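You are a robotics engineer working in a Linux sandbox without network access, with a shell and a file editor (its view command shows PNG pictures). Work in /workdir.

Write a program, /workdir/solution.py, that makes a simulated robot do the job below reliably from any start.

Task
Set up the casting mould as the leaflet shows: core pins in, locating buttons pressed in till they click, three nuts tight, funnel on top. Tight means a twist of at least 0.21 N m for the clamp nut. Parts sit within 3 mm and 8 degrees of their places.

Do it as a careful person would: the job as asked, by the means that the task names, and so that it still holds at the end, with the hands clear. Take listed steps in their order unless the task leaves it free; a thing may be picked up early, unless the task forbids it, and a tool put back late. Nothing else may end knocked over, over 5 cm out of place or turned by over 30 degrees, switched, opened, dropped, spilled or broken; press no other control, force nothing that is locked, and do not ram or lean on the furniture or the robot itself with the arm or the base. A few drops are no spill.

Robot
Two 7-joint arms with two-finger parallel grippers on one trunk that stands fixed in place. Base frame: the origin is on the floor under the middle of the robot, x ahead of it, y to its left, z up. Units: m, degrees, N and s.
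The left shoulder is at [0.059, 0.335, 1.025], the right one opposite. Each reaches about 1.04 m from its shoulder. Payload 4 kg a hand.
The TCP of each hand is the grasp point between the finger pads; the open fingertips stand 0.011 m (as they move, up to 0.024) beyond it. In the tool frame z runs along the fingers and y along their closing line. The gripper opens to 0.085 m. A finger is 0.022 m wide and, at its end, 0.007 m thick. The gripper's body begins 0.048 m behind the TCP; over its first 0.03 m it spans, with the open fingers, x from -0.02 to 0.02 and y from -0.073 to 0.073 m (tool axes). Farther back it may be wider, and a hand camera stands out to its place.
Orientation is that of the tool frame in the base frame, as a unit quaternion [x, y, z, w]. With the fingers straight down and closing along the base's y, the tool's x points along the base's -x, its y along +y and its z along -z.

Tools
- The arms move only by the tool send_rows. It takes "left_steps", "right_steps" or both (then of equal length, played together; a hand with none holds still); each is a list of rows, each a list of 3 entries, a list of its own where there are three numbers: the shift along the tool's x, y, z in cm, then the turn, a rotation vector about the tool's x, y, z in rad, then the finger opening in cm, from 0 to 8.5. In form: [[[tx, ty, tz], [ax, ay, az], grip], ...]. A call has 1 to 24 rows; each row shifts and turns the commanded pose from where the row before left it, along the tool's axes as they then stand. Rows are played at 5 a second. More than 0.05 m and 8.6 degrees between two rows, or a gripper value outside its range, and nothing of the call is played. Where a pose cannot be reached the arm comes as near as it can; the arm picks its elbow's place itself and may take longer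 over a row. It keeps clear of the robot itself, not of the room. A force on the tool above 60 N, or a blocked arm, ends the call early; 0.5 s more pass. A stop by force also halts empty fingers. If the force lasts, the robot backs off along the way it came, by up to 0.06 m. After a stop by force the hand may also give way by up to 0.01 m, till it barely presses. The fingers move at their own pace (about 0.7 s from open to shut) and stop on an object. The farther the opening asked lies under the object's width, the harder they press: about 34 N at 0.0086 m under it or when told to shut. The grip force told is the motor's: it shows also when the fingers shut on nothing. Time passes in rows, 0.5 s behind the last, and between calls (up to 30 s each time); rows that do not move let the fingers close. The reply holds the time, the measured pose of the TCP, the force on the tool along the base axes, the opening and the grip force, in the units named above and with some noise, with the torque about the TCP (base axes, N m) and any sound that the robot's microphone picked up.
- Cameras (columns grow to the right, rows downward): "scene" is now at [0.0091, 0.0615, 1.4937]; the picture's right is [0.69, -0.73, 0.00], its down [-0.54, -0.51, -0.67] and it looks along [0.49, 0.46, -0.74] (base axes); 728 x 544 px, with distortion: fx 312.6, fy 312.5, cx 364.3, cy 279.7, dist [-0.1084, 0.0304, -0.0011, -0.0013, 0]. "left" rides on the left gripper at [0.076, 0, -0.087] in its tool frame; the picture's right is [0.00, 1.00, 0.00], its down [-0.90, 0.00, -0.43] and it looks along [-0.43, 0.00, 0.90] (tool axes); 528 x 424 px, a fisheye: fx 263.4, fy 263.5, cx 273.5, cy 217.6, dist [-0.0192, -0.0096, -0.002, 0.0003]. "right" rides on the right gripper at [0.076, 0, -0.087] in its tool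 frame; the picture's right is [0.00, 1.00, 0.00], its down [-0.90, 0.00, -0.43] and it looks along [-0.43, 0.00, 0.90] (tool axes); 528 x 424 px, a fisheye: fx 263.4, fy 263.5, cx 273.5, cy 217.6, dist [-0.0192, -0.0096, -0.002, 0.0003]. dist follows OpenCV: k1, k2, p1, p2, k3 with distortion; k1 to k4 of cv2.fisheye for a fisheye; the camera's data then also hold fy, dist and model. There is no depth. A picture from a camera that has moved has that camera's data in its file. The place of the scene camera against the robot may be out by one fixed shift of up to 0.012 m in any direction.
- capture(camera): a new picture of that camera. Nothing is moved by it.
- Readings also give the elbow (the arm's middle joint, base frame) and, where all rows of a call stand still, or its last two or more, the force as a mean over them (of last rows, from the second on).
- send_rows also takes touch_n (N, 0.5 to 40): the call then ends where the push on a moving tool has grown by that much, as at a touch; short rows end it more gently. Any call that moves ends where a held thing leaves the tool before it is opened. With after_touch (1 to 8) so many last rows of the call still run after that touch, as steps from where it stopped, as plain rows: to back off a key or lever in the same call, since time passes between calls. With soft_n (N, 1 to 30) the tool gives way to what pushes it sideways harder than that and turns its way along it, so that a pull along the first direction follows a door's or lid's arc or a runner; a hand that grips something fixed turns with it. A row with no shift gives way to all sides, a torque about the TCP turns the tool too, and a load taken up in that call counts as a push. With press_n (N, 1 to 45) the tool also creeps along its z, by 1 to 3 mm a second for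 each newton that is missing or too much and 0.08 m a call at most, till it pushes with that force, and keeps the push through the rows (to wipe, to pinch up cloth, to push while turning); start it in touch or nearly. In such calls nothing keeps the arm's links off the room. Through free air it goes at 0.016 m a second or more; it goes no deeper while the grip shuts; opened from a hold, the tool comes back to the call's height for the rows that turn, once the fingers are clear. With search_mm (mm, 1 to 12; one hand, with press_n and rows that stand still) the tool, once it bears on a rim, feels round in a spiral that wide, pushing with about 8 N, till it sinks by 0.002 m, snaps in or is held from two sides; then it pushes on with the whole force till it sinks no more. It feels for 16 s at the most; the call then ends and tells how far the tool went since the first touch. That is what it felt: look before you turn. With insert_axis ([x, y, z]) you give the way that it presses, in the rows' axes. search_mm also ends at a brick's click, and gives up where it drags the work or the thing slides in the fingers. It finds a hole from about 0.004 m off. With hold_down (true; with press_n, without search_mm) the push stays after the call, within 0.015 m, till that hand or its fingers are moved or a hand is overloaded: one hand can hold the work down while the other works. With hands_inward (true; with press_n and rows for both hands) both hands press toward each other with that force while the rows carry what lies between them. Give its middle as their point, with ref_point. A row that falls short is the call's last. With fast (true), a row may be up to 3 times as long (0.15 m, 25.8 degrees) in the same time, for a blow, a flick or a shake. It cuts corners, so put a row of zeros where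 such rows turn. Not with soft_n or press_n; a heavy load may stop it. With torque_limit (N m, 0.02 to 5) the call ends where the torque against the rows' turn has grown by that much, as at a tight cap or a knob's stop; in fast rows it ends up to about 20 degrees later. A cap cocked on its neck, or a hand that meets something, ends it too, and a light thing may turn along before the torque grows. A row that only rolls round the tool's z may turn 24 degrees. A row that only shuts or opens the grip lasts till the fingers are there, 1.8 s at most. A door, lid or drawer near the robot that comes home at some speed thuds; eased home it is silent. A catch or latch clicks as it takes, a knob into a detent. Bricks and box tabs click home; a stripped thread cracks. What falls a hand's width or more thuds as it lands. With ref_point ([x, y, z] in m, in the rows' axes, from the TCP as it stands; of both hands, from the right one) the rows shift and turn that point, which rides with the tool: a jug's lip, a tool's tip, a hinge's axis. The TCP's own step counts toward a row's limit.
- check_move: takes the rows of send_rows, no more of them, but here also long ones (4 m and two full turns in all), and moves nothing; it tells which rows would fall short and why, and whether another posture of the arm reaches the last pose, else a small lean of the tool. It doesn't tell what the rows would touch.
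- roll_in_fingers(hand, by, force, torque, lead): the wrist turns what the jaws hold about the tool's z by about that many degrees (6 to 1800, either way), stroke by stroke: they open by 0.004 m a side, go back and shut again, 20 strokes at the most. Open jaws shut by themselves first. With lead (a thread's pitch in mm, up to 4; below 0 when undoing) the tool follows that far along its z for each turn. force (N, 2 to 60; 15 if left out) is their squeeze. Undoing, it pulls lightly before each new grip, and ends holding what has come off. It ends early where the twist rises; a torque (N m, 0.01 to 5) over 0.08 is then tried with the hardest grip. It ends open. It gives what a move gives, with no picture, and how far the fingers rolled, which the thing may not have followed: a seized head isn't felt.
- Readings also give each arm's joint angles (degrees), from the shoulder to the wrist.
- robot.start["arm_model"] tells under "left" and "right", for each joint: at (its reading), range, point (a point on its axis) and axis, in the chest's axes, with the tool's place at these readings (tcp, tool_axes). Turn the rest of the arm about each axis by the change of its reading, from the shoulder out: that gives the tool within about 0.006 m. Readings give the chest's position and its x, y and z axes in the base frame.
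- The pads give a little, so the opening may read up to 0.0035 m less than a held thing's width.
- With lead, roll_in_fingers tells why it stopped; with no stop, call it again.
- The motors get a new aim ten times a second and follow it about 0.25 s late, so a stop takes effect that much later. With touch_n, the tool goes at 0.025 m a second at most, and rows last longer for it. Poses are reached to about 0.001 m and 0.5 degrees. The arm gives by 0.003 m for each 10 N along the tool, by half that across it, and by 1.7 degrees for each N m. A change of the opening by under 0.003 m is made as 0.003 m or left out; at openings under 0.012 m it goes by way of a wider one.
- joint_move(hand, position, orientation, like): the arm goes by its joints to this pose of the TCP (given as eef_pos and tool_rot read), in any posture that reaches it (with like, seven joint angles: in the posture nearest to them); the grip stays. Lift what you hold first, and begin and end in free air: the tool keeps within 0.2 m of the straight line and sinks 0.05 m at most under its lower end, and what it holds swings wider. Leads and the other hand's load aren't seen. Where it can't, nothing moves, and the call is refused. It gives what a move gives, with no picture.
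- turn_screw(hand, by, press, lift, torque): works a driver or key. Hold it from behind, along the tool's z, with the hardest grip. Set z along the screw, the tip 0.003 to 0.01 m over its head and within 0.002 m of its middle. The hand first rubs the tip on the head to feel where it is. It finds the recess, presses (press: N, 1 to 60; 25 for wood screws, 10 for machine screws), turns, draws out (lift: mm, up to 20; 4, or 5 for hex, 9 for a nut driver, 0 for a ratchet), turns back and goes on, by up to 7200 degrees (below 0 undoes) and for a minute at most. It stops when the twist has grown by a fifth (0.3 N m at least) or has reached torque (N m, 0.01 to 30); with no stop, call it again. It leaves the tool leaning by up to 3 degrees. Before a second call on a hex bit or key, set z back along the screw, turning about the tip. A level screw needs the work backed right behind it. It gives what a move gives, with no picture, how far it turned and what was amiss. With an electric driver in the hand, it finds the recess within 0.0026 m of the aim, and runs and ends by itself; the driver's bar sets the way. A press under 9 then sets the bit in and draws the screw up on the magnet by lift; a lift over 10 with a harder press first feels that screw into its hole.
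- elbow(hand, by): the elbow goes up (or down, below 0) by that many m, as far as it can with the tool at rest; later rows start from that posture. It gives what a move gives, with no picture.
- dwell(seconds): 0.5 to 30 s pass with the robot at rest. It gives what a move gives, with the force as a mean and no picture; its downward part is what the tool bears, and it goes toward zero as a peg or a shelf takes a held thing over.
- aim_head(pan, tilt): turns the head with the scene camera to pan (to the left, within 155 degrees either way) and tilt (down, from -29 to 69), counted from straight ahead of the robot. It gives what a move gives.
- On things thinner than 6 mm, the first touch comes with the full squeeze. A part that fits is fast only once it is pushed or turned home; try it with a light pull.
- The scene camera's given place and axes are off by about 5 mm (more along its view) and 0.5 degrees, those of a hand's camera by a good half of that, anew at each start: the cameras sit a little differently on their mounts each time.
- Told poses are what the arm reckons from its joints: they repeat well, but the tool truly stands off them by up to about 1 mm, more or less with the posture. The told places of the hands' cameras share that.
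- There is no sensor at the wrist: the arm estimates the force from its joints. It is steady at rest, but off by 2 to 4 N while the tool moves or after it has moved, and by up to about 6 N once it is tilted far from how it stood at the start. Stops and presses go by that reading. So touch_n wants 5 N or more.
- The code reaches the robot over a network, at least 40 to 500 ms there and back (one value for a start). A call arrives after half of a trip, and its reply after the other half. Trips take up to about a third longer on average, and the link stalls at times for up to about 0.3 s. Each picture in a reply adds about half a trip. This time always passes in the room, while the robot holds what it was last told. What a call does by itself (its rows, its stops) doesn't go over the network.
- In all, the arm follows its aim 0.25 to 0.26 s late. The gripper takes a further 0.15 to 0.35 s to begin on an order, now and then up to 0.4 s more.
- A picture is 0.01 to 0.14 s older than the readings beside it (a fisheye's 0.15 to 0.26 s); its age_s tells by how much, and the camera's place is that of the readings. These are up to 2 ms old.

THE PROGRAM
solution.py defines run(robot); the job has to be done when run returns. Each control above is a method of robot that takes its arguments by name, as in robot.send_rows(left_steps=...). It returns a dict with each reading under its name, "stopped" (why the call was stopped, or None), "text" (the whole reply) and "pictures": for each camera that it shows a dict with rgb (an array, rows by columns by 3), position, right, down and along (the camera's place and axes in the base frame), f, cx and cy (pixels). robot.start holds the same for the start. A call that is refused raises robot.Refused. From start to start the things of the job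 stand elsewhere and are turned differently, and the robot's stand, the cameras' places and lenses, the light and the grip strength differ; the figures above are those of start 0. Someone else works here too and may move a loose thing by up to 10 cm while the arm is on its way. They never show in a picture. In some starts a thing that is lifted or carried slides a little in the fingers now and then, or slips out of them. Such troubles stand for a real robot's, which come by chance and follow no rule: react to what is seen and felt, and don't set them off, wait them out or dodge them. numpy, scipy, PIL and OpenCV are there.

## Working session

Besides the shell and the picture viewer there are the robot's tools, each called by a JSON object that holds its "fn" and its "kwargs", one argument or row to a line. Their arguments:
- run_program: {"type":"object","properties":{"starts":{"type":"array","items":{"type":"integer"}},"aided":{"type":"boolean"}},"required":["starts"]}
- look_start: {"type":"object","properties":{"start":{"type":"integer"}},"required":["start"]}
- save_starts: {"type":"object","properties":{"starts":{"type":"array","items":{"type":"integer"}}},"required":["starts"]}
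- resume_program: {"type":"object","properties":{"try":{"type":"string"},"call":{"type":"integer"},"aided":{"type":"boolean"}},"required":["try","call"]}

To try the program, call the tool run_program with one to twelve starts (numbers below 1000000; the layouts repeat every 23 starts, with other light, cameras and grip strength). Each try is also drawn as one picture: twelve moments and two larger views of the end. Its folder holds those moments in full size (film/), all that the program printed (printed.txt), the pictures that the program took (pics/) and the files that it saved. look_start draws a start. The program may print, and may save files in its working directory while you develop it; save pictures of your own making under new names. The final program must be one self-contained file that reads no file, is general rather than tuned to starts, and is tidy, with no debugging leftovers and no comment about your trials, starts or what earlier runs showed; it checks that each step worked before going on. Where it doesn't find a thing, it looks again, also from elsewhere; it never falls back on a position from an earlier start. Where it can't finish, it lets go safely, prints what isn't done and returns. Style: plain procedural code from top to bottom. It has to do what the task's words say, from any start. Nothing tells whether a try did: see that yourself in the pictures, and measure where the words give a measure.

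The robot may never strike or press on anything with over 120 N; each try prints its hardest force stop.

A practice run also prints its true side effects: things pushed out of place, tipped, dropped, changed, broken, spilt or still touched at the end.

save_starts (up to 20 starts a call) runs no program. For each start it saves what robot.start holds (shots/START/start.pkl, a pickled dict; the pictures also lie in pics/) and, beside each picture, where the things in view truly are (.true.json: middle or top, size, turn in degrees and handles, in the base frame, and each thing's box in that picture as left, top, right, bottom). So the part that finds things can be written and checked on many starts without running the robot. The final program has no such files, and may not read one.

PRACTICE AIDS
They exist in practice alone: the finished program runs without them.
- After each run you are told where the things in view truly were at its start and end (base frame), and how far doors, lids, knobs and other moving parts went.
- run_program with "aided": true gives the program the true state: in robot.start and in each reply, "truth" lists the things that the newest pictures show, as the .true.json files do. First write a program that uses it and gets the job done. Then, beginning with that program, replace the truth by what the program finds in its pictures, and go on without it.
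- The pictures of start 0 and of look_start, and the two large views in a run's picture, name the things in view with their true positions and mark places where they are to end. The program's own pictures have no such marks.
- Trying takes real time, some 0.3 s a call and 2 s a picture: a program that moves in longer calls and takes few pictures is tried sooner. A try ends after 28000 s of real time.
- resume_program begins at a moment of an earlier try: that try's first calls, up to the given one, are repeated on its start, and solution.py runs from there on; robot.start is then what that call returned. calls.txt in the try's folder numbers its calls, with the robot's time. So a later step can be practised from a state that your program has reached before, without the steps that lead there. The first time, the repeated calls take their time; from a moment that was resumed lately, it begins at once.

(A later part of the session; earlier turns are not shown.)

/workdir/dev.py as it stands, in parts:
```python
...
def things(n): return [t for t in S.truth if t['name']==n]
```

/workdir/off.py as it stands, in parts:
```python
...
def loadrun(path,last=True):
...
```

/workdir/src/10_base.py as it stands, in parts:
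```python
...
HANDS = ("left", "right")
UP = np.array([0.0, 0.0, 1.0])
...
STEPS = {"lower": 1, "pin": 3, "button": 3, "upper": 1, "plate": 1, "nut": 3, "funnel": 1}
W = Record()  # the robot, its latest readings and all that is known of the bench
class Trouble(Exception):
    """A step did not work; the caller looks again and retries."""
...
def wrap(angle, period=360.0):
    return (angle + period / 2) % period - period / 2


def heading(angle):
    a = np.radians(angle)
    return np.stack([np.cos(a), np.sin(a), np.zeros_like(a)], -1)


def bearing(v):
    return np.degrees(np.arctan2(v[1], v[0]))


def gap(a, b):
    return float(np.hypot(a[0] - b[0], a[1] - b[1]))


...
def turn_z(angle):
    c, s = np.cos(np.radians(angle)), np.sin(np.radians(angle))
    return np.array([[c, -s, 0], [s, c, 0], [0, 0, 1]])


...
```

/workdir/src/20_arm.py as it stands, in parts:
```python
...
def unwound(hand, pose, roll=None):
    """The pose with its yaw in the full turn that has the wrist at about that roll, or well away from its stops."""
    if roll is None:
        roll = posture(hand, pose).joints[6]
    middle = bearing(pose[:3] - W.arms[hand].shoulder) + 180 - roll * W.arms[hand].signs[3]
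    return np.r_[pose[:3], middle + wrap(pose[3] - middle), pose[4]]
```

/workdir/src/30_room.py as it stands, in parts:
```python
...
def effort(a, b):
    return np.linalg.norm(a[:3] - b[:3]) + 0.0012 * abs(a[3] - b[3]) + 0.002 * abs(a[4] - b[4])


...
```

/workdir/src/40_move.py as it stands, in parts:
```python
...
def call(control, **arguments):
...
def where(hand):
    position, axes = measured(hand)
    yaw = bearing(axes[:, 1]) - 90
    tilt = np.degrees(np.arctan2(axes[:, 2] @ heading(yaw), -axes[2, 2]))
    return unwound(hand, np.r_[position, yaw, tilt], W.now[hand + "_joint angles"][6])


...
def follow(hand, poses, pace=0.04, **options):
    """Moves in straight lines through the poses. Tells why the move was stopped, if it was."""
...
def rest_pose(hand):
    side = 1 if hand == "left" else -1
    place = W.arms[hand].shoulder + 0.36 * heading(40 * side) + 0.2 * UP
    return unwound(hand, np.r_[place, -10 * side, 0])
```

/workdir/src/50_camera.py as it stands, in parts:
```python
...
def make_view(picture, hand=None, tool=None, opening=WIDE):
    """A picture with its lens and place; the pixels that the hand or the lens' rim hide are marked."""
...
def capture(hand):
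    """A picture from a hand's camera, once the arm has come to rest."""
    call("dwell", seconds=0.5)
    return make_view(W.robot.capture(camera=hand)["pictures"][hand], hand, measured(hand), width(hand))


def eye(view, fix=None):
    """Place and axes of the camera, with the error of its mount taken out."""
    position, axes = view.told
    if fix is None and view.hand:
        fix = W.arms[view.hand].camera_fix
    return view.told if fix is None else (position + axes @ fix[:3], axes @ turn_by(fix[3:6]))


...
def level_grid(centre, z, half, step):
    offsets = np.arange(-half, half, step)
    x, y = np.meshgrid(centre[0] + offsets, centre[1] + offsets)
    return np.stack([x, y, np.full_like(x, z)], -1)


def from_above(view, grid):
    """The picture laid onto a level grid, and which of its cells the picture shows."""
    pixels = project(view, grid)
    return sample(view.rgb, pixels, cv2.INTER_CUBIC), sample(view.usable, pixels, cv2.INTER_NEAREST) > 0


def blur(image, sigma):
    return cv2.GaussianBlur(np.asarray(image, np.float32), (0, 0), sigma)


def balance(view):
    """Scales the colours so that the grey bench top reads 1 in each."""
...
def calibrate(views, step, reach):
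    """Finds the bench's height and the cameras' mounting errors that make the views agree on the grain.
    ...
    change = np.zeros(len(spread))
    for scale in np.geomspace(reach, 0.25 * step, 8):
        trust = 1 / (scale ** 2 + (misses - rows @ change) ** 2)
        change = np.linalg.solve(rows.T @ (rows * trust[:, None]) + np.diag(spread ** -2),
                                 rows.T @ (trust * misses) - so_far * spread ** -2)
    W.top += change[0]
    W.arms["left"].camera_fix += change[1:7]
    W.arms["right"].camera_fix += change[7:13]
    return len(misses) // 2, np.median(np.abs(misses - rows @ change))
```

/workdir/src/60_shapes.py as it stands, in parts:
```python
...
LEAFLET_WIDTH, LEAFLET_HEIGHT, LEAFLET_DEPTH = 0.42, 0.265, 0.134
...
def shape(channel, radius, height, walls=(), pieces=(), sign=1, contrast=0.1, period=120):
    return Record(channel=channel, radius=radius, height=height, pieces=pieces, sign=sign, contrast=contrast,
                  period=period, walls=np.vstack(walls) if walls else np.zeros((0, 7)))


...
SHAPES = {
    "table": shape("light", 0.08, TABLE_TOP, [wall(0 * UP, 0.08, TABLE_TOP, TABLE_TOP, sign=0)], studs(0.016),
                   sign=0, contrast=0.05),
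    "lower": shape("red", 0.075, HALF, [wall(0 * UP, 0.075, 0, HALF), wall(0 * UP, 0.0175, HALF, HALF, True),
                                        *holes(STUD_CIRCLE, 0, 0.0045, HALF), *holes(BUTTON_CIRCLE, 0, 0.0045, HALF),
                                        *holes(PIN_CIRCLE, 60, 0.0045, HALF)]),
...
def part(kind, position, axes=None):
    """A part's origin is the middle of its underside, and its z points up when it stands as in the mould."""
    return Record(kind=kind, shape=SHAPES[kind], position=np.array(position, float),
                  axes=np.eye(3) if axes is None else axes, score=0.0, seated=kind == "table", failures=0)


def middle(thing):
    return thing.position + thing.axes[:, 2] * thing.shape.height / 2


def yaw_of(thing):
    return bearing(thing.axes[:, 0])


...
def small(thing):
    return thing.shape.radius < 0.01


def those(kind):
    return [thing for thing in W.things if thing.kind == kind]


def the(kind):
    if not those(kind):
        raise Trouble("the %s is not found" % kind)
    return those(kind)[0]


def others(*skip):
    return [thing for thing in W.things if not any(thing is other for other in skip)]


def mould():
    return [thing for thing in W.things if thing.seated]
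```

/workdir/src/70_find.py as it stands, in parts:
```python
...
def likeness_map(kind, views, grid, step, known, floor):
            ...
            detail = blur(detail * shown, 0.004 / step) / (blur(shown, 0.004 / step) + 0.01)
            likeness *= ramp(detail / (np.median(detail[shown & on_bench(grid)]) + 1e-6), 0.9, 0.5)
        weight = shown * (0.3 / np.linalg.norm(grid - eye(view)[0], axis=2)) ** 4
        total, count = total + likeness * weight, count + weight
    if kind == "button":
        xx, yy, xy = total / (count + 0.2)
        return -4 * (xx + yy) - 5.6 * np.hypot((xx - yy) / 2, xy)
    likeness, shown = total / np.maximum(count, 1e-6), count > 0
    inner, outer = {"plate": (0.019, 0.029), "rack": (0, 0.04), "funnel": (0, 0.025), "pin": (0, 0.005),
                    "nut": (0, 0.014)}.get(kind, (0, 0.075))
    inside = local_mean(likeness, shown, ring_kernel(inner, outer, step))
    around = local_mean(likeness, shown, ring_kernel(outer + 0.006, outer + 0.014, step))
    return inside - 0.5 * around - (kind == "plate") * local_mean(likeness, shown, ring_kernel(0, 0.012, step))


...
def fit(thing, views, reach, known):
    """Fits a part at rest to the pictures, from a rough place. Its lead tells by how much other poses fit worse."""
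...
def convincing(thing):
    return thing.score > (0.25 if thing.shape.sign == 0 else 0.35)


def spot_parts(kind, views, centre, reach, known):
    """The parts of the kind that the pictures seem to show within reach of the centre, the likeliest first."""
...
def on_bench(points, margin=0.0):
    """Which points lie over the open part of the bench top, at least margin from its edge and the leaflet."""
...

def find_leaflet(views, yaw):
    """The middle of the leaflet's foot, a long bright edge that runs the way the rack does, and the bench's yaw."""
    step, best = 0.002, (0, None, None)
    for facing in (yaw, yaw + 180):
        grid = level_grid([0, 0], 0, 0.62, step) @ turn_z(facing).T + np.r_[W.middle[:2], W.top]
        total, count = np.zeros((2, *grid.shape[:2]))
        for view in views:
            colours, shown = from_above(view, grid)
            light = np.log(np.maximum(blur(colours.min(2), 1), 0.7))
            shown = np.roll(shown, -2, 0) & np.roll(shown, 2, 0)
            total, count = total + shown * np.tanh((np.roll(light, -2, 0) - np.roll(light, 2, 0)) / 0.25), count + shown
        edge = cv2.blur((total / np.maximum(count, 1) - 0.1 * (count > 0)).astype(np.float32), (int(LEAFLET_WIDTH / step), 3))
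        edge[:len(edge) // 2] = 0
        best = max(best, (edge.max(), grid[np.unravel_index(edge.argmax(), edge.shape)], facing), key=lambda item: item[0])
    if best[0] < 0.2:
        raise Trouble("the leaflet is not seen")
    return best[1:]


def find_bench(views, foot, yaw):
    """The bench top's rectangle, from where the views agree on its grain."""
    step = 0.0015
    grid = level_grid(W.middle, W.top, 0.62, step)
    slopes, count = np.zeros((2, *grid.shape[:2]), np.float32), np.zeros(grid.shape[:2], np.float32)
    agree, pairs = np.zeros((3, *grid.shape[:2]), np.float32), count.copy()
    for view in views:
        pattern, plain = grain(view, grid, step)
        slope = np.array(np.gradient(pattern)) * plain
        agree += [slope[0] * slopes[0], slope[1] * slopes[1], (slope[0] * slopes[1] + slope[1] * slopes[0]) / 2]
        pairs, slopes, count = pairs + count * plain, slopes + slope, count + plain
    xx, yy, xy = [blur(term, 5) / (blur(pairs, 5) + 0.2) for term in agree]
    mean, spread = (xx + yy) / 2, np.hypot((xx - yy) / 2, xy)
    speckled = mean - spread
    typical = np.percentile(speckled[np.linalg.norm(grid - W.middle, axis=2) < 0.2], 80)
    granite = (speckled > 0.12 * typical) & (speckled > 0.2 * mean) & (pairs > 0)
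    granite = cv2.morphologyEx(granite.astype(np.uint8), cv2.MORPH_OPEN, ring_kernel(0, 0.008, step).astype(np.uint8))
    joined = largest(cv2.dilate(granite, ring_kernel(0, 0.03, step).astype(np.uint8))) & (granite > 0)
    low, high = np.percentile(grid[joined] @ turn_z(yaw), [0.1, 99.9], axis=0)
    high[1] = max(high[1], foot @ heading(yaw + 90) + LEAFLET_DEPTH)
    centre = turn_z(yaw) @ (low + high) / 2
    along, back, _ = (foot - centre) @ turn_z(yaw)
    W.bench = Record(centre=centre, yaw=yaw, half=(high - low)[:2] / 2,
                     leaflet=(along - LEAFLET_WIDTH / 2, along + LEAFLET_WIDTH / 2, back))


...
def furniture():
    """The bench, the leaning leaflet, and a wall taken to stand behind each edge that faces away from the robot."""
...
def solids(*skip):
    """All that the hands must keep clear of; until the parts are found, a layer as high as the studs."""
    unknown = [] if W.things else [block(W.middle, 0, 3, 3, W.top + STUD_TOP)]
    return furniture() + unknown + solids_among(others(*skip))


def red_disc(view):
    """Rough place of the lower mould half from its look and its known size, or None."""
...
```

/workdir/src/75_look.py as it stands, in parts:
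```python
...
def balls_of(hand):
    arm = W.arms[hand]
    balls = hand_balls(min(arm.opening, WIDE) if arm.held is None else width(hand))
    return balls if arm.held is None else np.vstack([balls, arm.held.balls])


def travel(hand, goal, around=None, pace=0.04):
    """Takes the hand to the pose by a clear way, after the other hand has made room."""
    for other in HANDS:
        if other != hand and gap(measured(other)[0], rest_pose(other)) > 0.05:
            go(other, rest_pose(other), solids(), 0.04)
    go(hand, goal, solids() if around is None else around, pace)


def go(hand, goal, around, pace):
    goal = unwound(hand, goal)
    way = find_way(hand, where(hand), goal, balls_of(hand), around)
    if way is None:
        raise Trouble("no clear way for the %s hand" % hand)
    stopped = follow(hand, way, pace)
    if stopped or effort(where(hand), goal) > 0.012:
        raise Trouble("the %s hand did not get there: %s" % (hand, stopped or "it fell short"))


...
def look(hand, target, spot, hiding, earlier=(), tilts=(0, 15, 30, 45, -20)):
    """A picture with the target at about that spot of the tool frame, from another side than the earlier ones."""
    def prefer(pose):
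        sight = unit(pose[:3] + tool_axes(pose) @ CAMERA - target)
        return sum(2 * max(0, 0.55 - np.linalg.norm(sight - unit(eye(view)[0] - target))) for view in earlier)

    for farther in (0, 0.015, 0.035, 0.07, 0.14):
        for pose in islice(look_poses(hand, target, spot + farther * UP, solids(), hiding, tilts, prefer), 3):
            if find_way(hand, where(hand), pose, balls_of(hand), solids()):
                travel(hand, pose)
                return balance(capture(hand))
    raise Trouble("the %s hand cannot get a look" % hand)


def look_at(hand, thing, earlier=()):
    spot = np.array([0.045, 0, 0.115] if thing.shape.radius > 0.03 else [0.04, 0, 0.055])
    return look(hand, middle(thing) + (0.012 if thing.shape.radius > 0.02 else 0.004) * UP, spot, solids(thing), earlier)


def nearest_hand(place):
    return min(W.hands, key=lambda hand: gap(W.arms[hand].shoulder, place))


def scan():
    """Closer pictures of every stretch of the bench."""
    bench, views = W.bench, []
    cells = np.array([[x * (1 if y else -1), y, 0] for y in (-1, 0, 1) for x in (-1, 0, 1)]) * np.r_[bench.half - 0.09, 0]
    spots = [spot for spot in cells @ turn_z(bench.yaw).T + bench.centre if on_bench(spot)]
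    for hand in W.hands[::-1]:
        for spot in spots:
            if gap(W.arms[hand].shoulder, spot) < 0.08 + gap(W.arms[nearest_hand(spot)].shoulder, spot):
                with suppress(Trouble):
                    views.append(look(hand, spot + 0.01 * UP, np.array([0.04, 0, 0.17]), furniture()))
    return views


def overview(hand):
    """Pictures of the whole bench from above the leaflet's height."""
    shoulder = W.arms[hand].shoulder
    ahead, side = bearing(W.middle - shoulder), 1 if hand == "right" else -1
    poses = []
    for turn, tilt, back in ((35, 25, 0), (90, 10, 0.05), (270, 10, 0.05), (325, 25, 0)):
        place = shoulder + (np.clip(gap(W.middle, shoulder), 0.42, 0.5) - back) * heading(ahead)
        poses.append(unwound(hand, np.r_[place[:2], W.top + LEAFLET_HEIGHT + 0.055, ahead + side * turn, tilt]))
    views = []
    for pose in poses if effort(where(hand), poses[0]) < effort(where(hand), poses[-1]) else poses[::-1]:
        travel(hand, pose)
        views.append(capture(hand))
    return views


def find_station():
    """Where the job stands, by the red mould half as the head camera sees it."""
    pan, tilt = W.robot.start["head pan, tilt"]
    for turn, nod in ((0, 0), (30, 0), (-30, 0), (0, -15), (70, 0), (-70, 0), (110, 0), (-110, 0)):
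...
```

View /workdir/v/q.png

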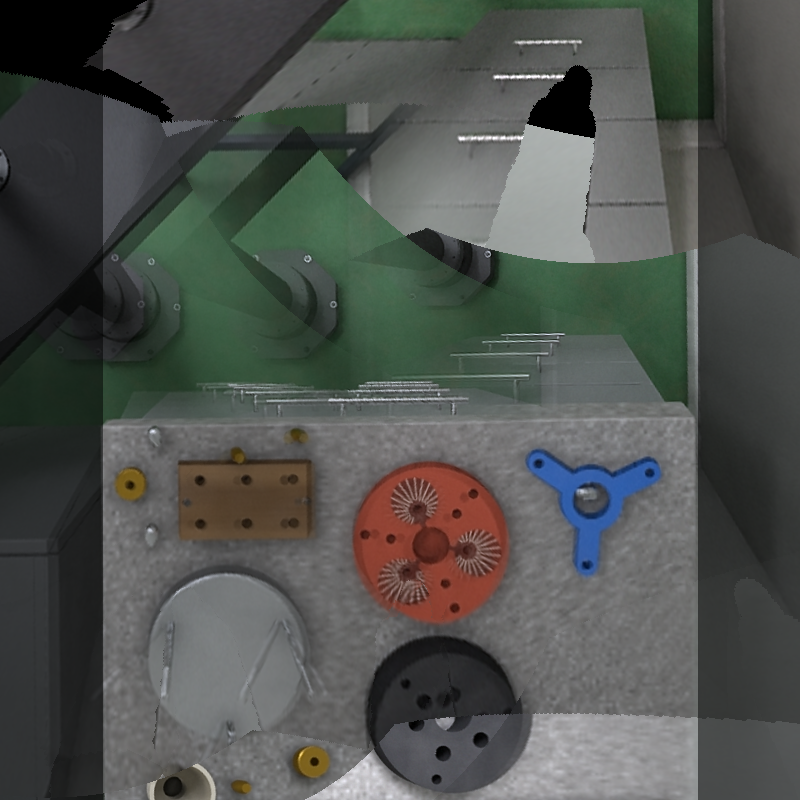

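```bash
cd /workdir && python3 - <<'E'
s=open('src/70_find.py').read()
i=s.index('def find_leaflet'); j=s.index('def find_bench')
s=s[:i]+'''def find_leaflet(views, yaw):
    """The middle of the leaflet's foot, a long bright edge on the far side that runs the way the rack does."""
    step = 0.002
    grid = level_grid([0, 0], 0, 0.62, step) @ turn_z(yaw).T + np.r_[W.middle[:2], W.top]
    total, count = np.zeros((2, *grid.shape[:2]))
    for view in views:
        colours, shown = from_above(view, grid)
        light = np.log(np.maximum(blur(colours.min(2), 1), 0.7))
        shown = np.roll(shown, -2, 0) & np.roll(shown, 2, 0)
        total, count = total + shown * np.tanh((np.roll(light, -2, 0) - np.roll(light, 2, 0)) / 0.25), count + shown
    edge = cv2.blur((total / np.maximum(count, 1) - 0.1 * (count > 0)).astype(np.float32), (int(LEAFLET_WIDTH / step), 3))
    edge[:len(edge) // 2] = 0
    if edge.max() < 0.2:
        raise Trouble("the leaflet is not seen")
    return grid[np.unravel_index(edge.argmax(), edge.shape)]


'''+s[j:]
s=s.replace('''    return len(misses) // 2, np.median''','''    return len(misses) // 2, np.median''')
open('src/70_find.py','w').write(s)
s=open('src/50_camera.py').read()
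s=s.replace('''    return len(misses) // 2, np.median(np.abs(misses - rows @ change))\n''','')
open('src/50_camera.py','w').write(s)

s=open('src/75_look.py').read()
i=s.index('def look_at(')
s=s[:i]+'''def look_at(hand, thing, earlier=()):
    """A picture in which the part is as large as can be."""
    hiding = solids(thing, *mould()) if thing.seated else solids(thing)
    if small(thing):
        return look(hand, middle(thing) + 0.004 * UP, np.array([0.083, 0, -0.012]), hiding, earlier, (30, 20, 40, 0))
    spot = np.array([0.045, 0, 0.115] if thing.shape.period else [0.04, 0, 0.055])
    return look(hand, middle(thing) + 0.012 * UP, spot, hiding, earlier)


def look_around(place):
    """Two pictures from well above that show all around the place."""
    views = []
    for _ in range(2):
        views.append(look(nearest_hand(place), np.r_[place[:2], W.top + 0.02], np.array([0.05, 0, 0.15]), furniture(), views))
    return views


def nearest_hand(place):
    return min(W.hands, key=lambda hand: gap(W.arms[hand].shoulder, place))


def scan():
    """Pictures of every stretch of the bench, from other sides than in the scan before."""
    bench, views = W.bench, []
    cells = np.array([[x * (1 if y else -1), y, 0] for y in (-1, 0, 1) for x in (-1, 0, 1)]) * np.r_[bench.half - 0.09, 0]
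    spots = [spot for spot in cells @ turn_z(bench.yaw).T + bench.centre if on_bench(spot)]
    for hand, spot in product(W.hands[::-1], spots):
        if gap(W.arms[hand].shoulder, spot) < 0.08 + gap(W.arms[nearest_hand(spot)].shoulder, spot):
            with suppress(Trouble):
                views.append(look(hand, spot + 0.01 * UP, np.array([0.04, 0, 0.17]), furniture(), W.scanned))
    W.scanned = views
    return views


def overview(hand):
    """Pictures of the whole bench from above the leaflet's height."""
    shoulder = W.arms[hand].shoulder
    ahead, side = bearing(W.middle - shoulder), 1 if hand == "right" else -1
    poses = []
    for turn, tilt, back in ((35, 25, 0), (90, 10, 0.05), (270, 10, 0.05), (325, 25, 0)):
        place = shoulder + (np.clip(gap(W.middle, shoulder), 0.42, 0.5) - back) * heading(ahead)
        poses.append(unwound(hand, np.r_[place[:2], W.top + LEAFLET_HEIGHT + 0.055, ahead + side * turn, tilt]))
    views = []
    for pose in poses if effort(where(hand), poses[0]) < effort(where(hand), poses[-1]) else poses[::-1]:
        travel(hand, pose)
        views.append(capture(hand))
    return views


def find_station():
    """Where the job stands, by the red mould half as the head camera sees it."""
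    pan, tilt = W.robot.start["head pan, tilt"]
    for turn, nod in ((0, 0), (30, 0), (-30, 0), (0, -15), (70, 0), (-70, 0), (110, 0), (-110, 0)):
        call("aim_head", pan=float(np.clip(pan + turn, -150, 150)), tilt=tilt + nod)
        place = red_disc(make_view(W.robot.capture(camera="scene")["pictures"]["scene"]))
        if place is not None and 0.5 < place[2] < 1.1 and gap(place, [0, 0]) < 1.1:
            return place
    raise Trouble("the mould is not in sight")


def find_rack(views):
    found = spot_parts("rack", views, W.middle, 0.35, [])
    if not found:
        raise Trouble("the rack is not seen")
    return found[0]


def survey():
    """Sets the hand cameras right and finds the bench and everything on it."""
    W.middle = find_station()
    W.top, W.bench, W.things = W.middle[2], None, []
    nearest, other = sorted(HANDS, key=lambda hand: gap(W.arms[hand].shoulder, W.middle))
    W.hands = [nearest, other] if gap(W.arms[other].shoulder, W.middle) < 0.85 else [nearest]
    views = [view for hand in W.hands for view in overview(hand)]
    W.middle = np.median([disc for disc in map(red_disc, views) if disc is not None] or [W.middle], axis=0)
    W.top = W.middle[2]
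    calibrate([balance(view) for view in views], 0.0015, 0.018)
    calibrate(views, 0.0014, 0.008)
    away = bearing(W.middle) - 90
    yaw = away + wrap(yaw_of(find_rack(views)) - away, 180)
    foot = find_leaflet(views, yaw)
    find_bench(views, foot, yaw)
    views += scan()
    calibrate(views, 0.0014, 0.008)
    calibrate(views, 0.0011, 0.003)
    find_bench(views, foot, yaw)
    W.things = [find_rack(W.scanned)]
    take_stock(W.scanned)
    the("table")


def take_stock(views):
    """Finds all the loose parts anew; guesses beyond the number needed are kept as spares."""
    W.things, W.spares = mould() + those("rack"), []
    for kind in ("lower", "upper", "plate", "table", "funnel", "nut", "pin", "button"):
        wanted = STEPS.get(kind, 1) - len(those(kind))
        found = spot_parts(kind, views, W.bench.centre, 0.45, W.things) if wanted else []
        W.things, W.spares = W.things + found[:wanted], W.spares + found[wanted:]


def confirm(thing):
    """Fixes the place of a part by close pictures and lists it among the things. Tells whether it is there."""
    hand, views = nearest_hand(thing.position), []
    W.things.append(thing)
    with suppress(Trouble):
        for _ in range(3):
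            views.append(look_at(hand, thing, views))
            if len(views) > small(thing):
                found = fit(thing, views, 0.006 if small(thing) else 0.012, others(thing))
                if convincing(found) and (found.lead > 0.06 or len(views) == 3):
                    update(thing, found)
                    return True
                if len(views) == 2 and not convincing(found):
                    break
    W.things = others(thing)
    return False


def seek(thing):
    """The part, or one like it near where it was last known to be, with its place freshly fixed; or None."""
    if not thing.astray:
        W.things = others(thing)
        if confirm(thing):
            return thing
    views = look_around(thing.position)
    W.things = others(thing)
    return next(filter(confirm, spot_parts(thing.kind, views, thing.position, 0.14, W.things)[:2]), None)


def fetch(kind):
    """A loose part of the kind whose place is exactly known."""
    loose = [thing for thing in those(kind) if not thing.seated]
    for thing in sorted(loose, key=lambda thing: (not thing.astray, thing.failures, -thing.score)):
        found = seek(thing)
        if found:
            return found
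    for spare in [spare for spare in W.spares if spare.kind == kind]:
        W.spares = [other for other in W.spares if other is not spare]
        if confirm(spare):
            return spare
    take_stock(scan())
    raise Trouble("no loose %s was where it had been seen" % kind)


def update(thing, fitted):
    """Gives the thing its new place; the parts of the mould move as one."""
    turn, origin = fitted.axes @ thing.axes.T, thing.position
    for member in mould() if thing.seated else [thing]:
        member.position, member.axes = fitted.position + turn @ (member.position - origin), turn @ member.axes
    thing.score = fitted.score
'''
s=s.replace('''def travel(hand, goal, around=None, pace=0.04):''','''def travel(hand, goal):''')
s=s.replace('''            go(other, rest_pose(other), solids(), 0.04)
    go(hand, goal, solids() if around is None else around, pace)


def go(hand, goal, around, pace):''','''            go(other, rest_pose(other))
    go(hand, goal)


def go(hand, goal):''').replace('''balls_of(hand), around)
    if way is None''','''balls_of(hand), solids())
    if way is None''').replace("follow(hand, way, pace)","follow(hand, way)")
open('src/75_look.py','w').write(s)
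s=open('src/60_shapes.py').read()
s=s.replace('''    return Record(kind=kind, shape=SHAPES[kind], position=np.array(position, float),
                  axes=np.eye(3) if axes is None else axes, score=0.0, seated=kind == "table", failures=0)''','''    return Record(kind=kind, shape=SHAPES[kind], position=np.array(position, float), axes=np.eye(3) if axes is None else axes,
                  score=0.0, seated=kind == "table", astray=False, failures=0)''')
open('src/60_shapes.py','w').write(s)
E
cat > t_r.py <<'E'
from off import *
for s in map(int,sys.argv[1:]):
    P,V=loadrun(f'runs/018_start{s}'); W.bench=None; W.things=[]
    for h in HANDS: W.arms[h].camera_fix=np.zeros(6)
    views=[v for v in V if v.tag=='over']; t0=time.time()
    W.middle = np.median([disc for disc in map(red_disc, views) if disc is not None], axis=0); W.top=W.middle[2]
    calibrate(views,0.0015,0.018); calibrate(views,0.0014,0.008); top1=W.top
    away=bearing(W.middle)-90; r=find_rack(views); yaw=away+wrap(yaw_of(r)-away,180)
    foot=find_leaflet(views,yaw); find_bench(views,foot,yaw); b=W.bench
    print(s,'%.4f'%top1,'rack %.2f'%r.score,'yaw %.1f'%yaw,b.half*1000,np.array(b.leaflet)*1000,((r.position-b.centre)@turn_z(yaw)*1000)[:2],'%.0fs'%(time.time()-t0))
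E
(timeout 550 python3 t_r.py 0 1 5 8 > /tmp/o1.txt 2>&1 &  timeout 550 python3 t_r.py 9 11 14 15 > /tmp/o2.txt 2>&1; wait); cat /tmp/o1.txt /tmp/o2.txt
```

```text
0 0.8757 rack 0.34 yaw -89.7 [297.82 259.41] [-271.14  148.86  125.41] [ 131.04 -186.29] 5s
1 0.8803 rack 0.30 yaw -180.1 [291.09 271.24] [-276.29  143.71  112.03] [ 129.18 -191.76] 4s
5 0.8703 rack 0.39 yaw -135.1 [299.97 296.02] [-272.87  147.13  109.04] [ 109.3  -209.82] 10s
8 0.8707 rack 0.37 yaw -135.1 [298.75 267.66] [-282.92  137.08  133.66] [ 109.   -182.34] 9s
9 0.8711 rack 0.38 yaw -134.9 [299.15 270.5 ] [-284.49  135.51  132.2 ] [ 107.24 -183.86] 11s
11 0.8704 rack 0.39 yaw -134.5 [301.19 268.7 ] [-280.81  139.19  134.7 ] [ 105.48 -181.75] 9s
14 0.8700 rack 0.40 yaw -134.9 [300.73 275.19] [-284.97  135.03  127.14] [ 106.17 -189.91] 8s
15 0.8711 rack 0.38 yaw -134.7 [301.38 274.45] [-286.09  133.91  128.53] [ 105.7  -188.51] 10s
```

```bash
cd /workdir && sed -i 's/"rack": (0, 0.04)/"rack": (0, 0.06)/' src/70_find.py && (timeout 550 python3 t_r.py 0 1 5 8 > /tmp/o1.txt 2>&1 &  timeout 550 python3 t_r.py 9 11 14 15 > /tmp/o2.txt 2>&1; wait); cat /tmp/o1.txt /tmp/o2.txt
```

```text
0 0.8757 rack 0.77 yaw -89.9 [297.77 259.65] [-271.22  148.78  125.65] [ 155.45 -185.44] 5s
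1 0.8803 rack 0.64 yaw -180.2 [291.16 271.61] [-278.14  141.86  111.86] [ 154.44 -191.79] 4s
5 0.8703 rack 0.88 yaw -135.2 [300.11 296.08] [-272.68  147.32  108.69] [ 154.53 -210.01] 10s
8 0.8707 rack 0.85 yaw -135.2 [298.91 267.62] [-282.91  137.09  133.62] [ 153.84 -182.09] 9s
9 0.8711 rack 0.85 yaw -135.2 [299.44 270.58] [-286.38  133.62  131.47] [ 152.33 -183.81] 10s
11 0.8704 rack 0.87 yaw -135.0 [301.22 268.24] [-284.54  135.46  134.24] [ 151.06 -180.82] 10s
14 0.8700 rack 0.87 yaw -135.3 [301.1  275.36] [-286.82  133.18  126.22] [ 151.15 -189.89] 9s
15 0.8711 rack 0.86 yaw -134.7 [301.37 274.47] [-286.12  133.88  128.46] [ 150.42 -188.41] 9s
```

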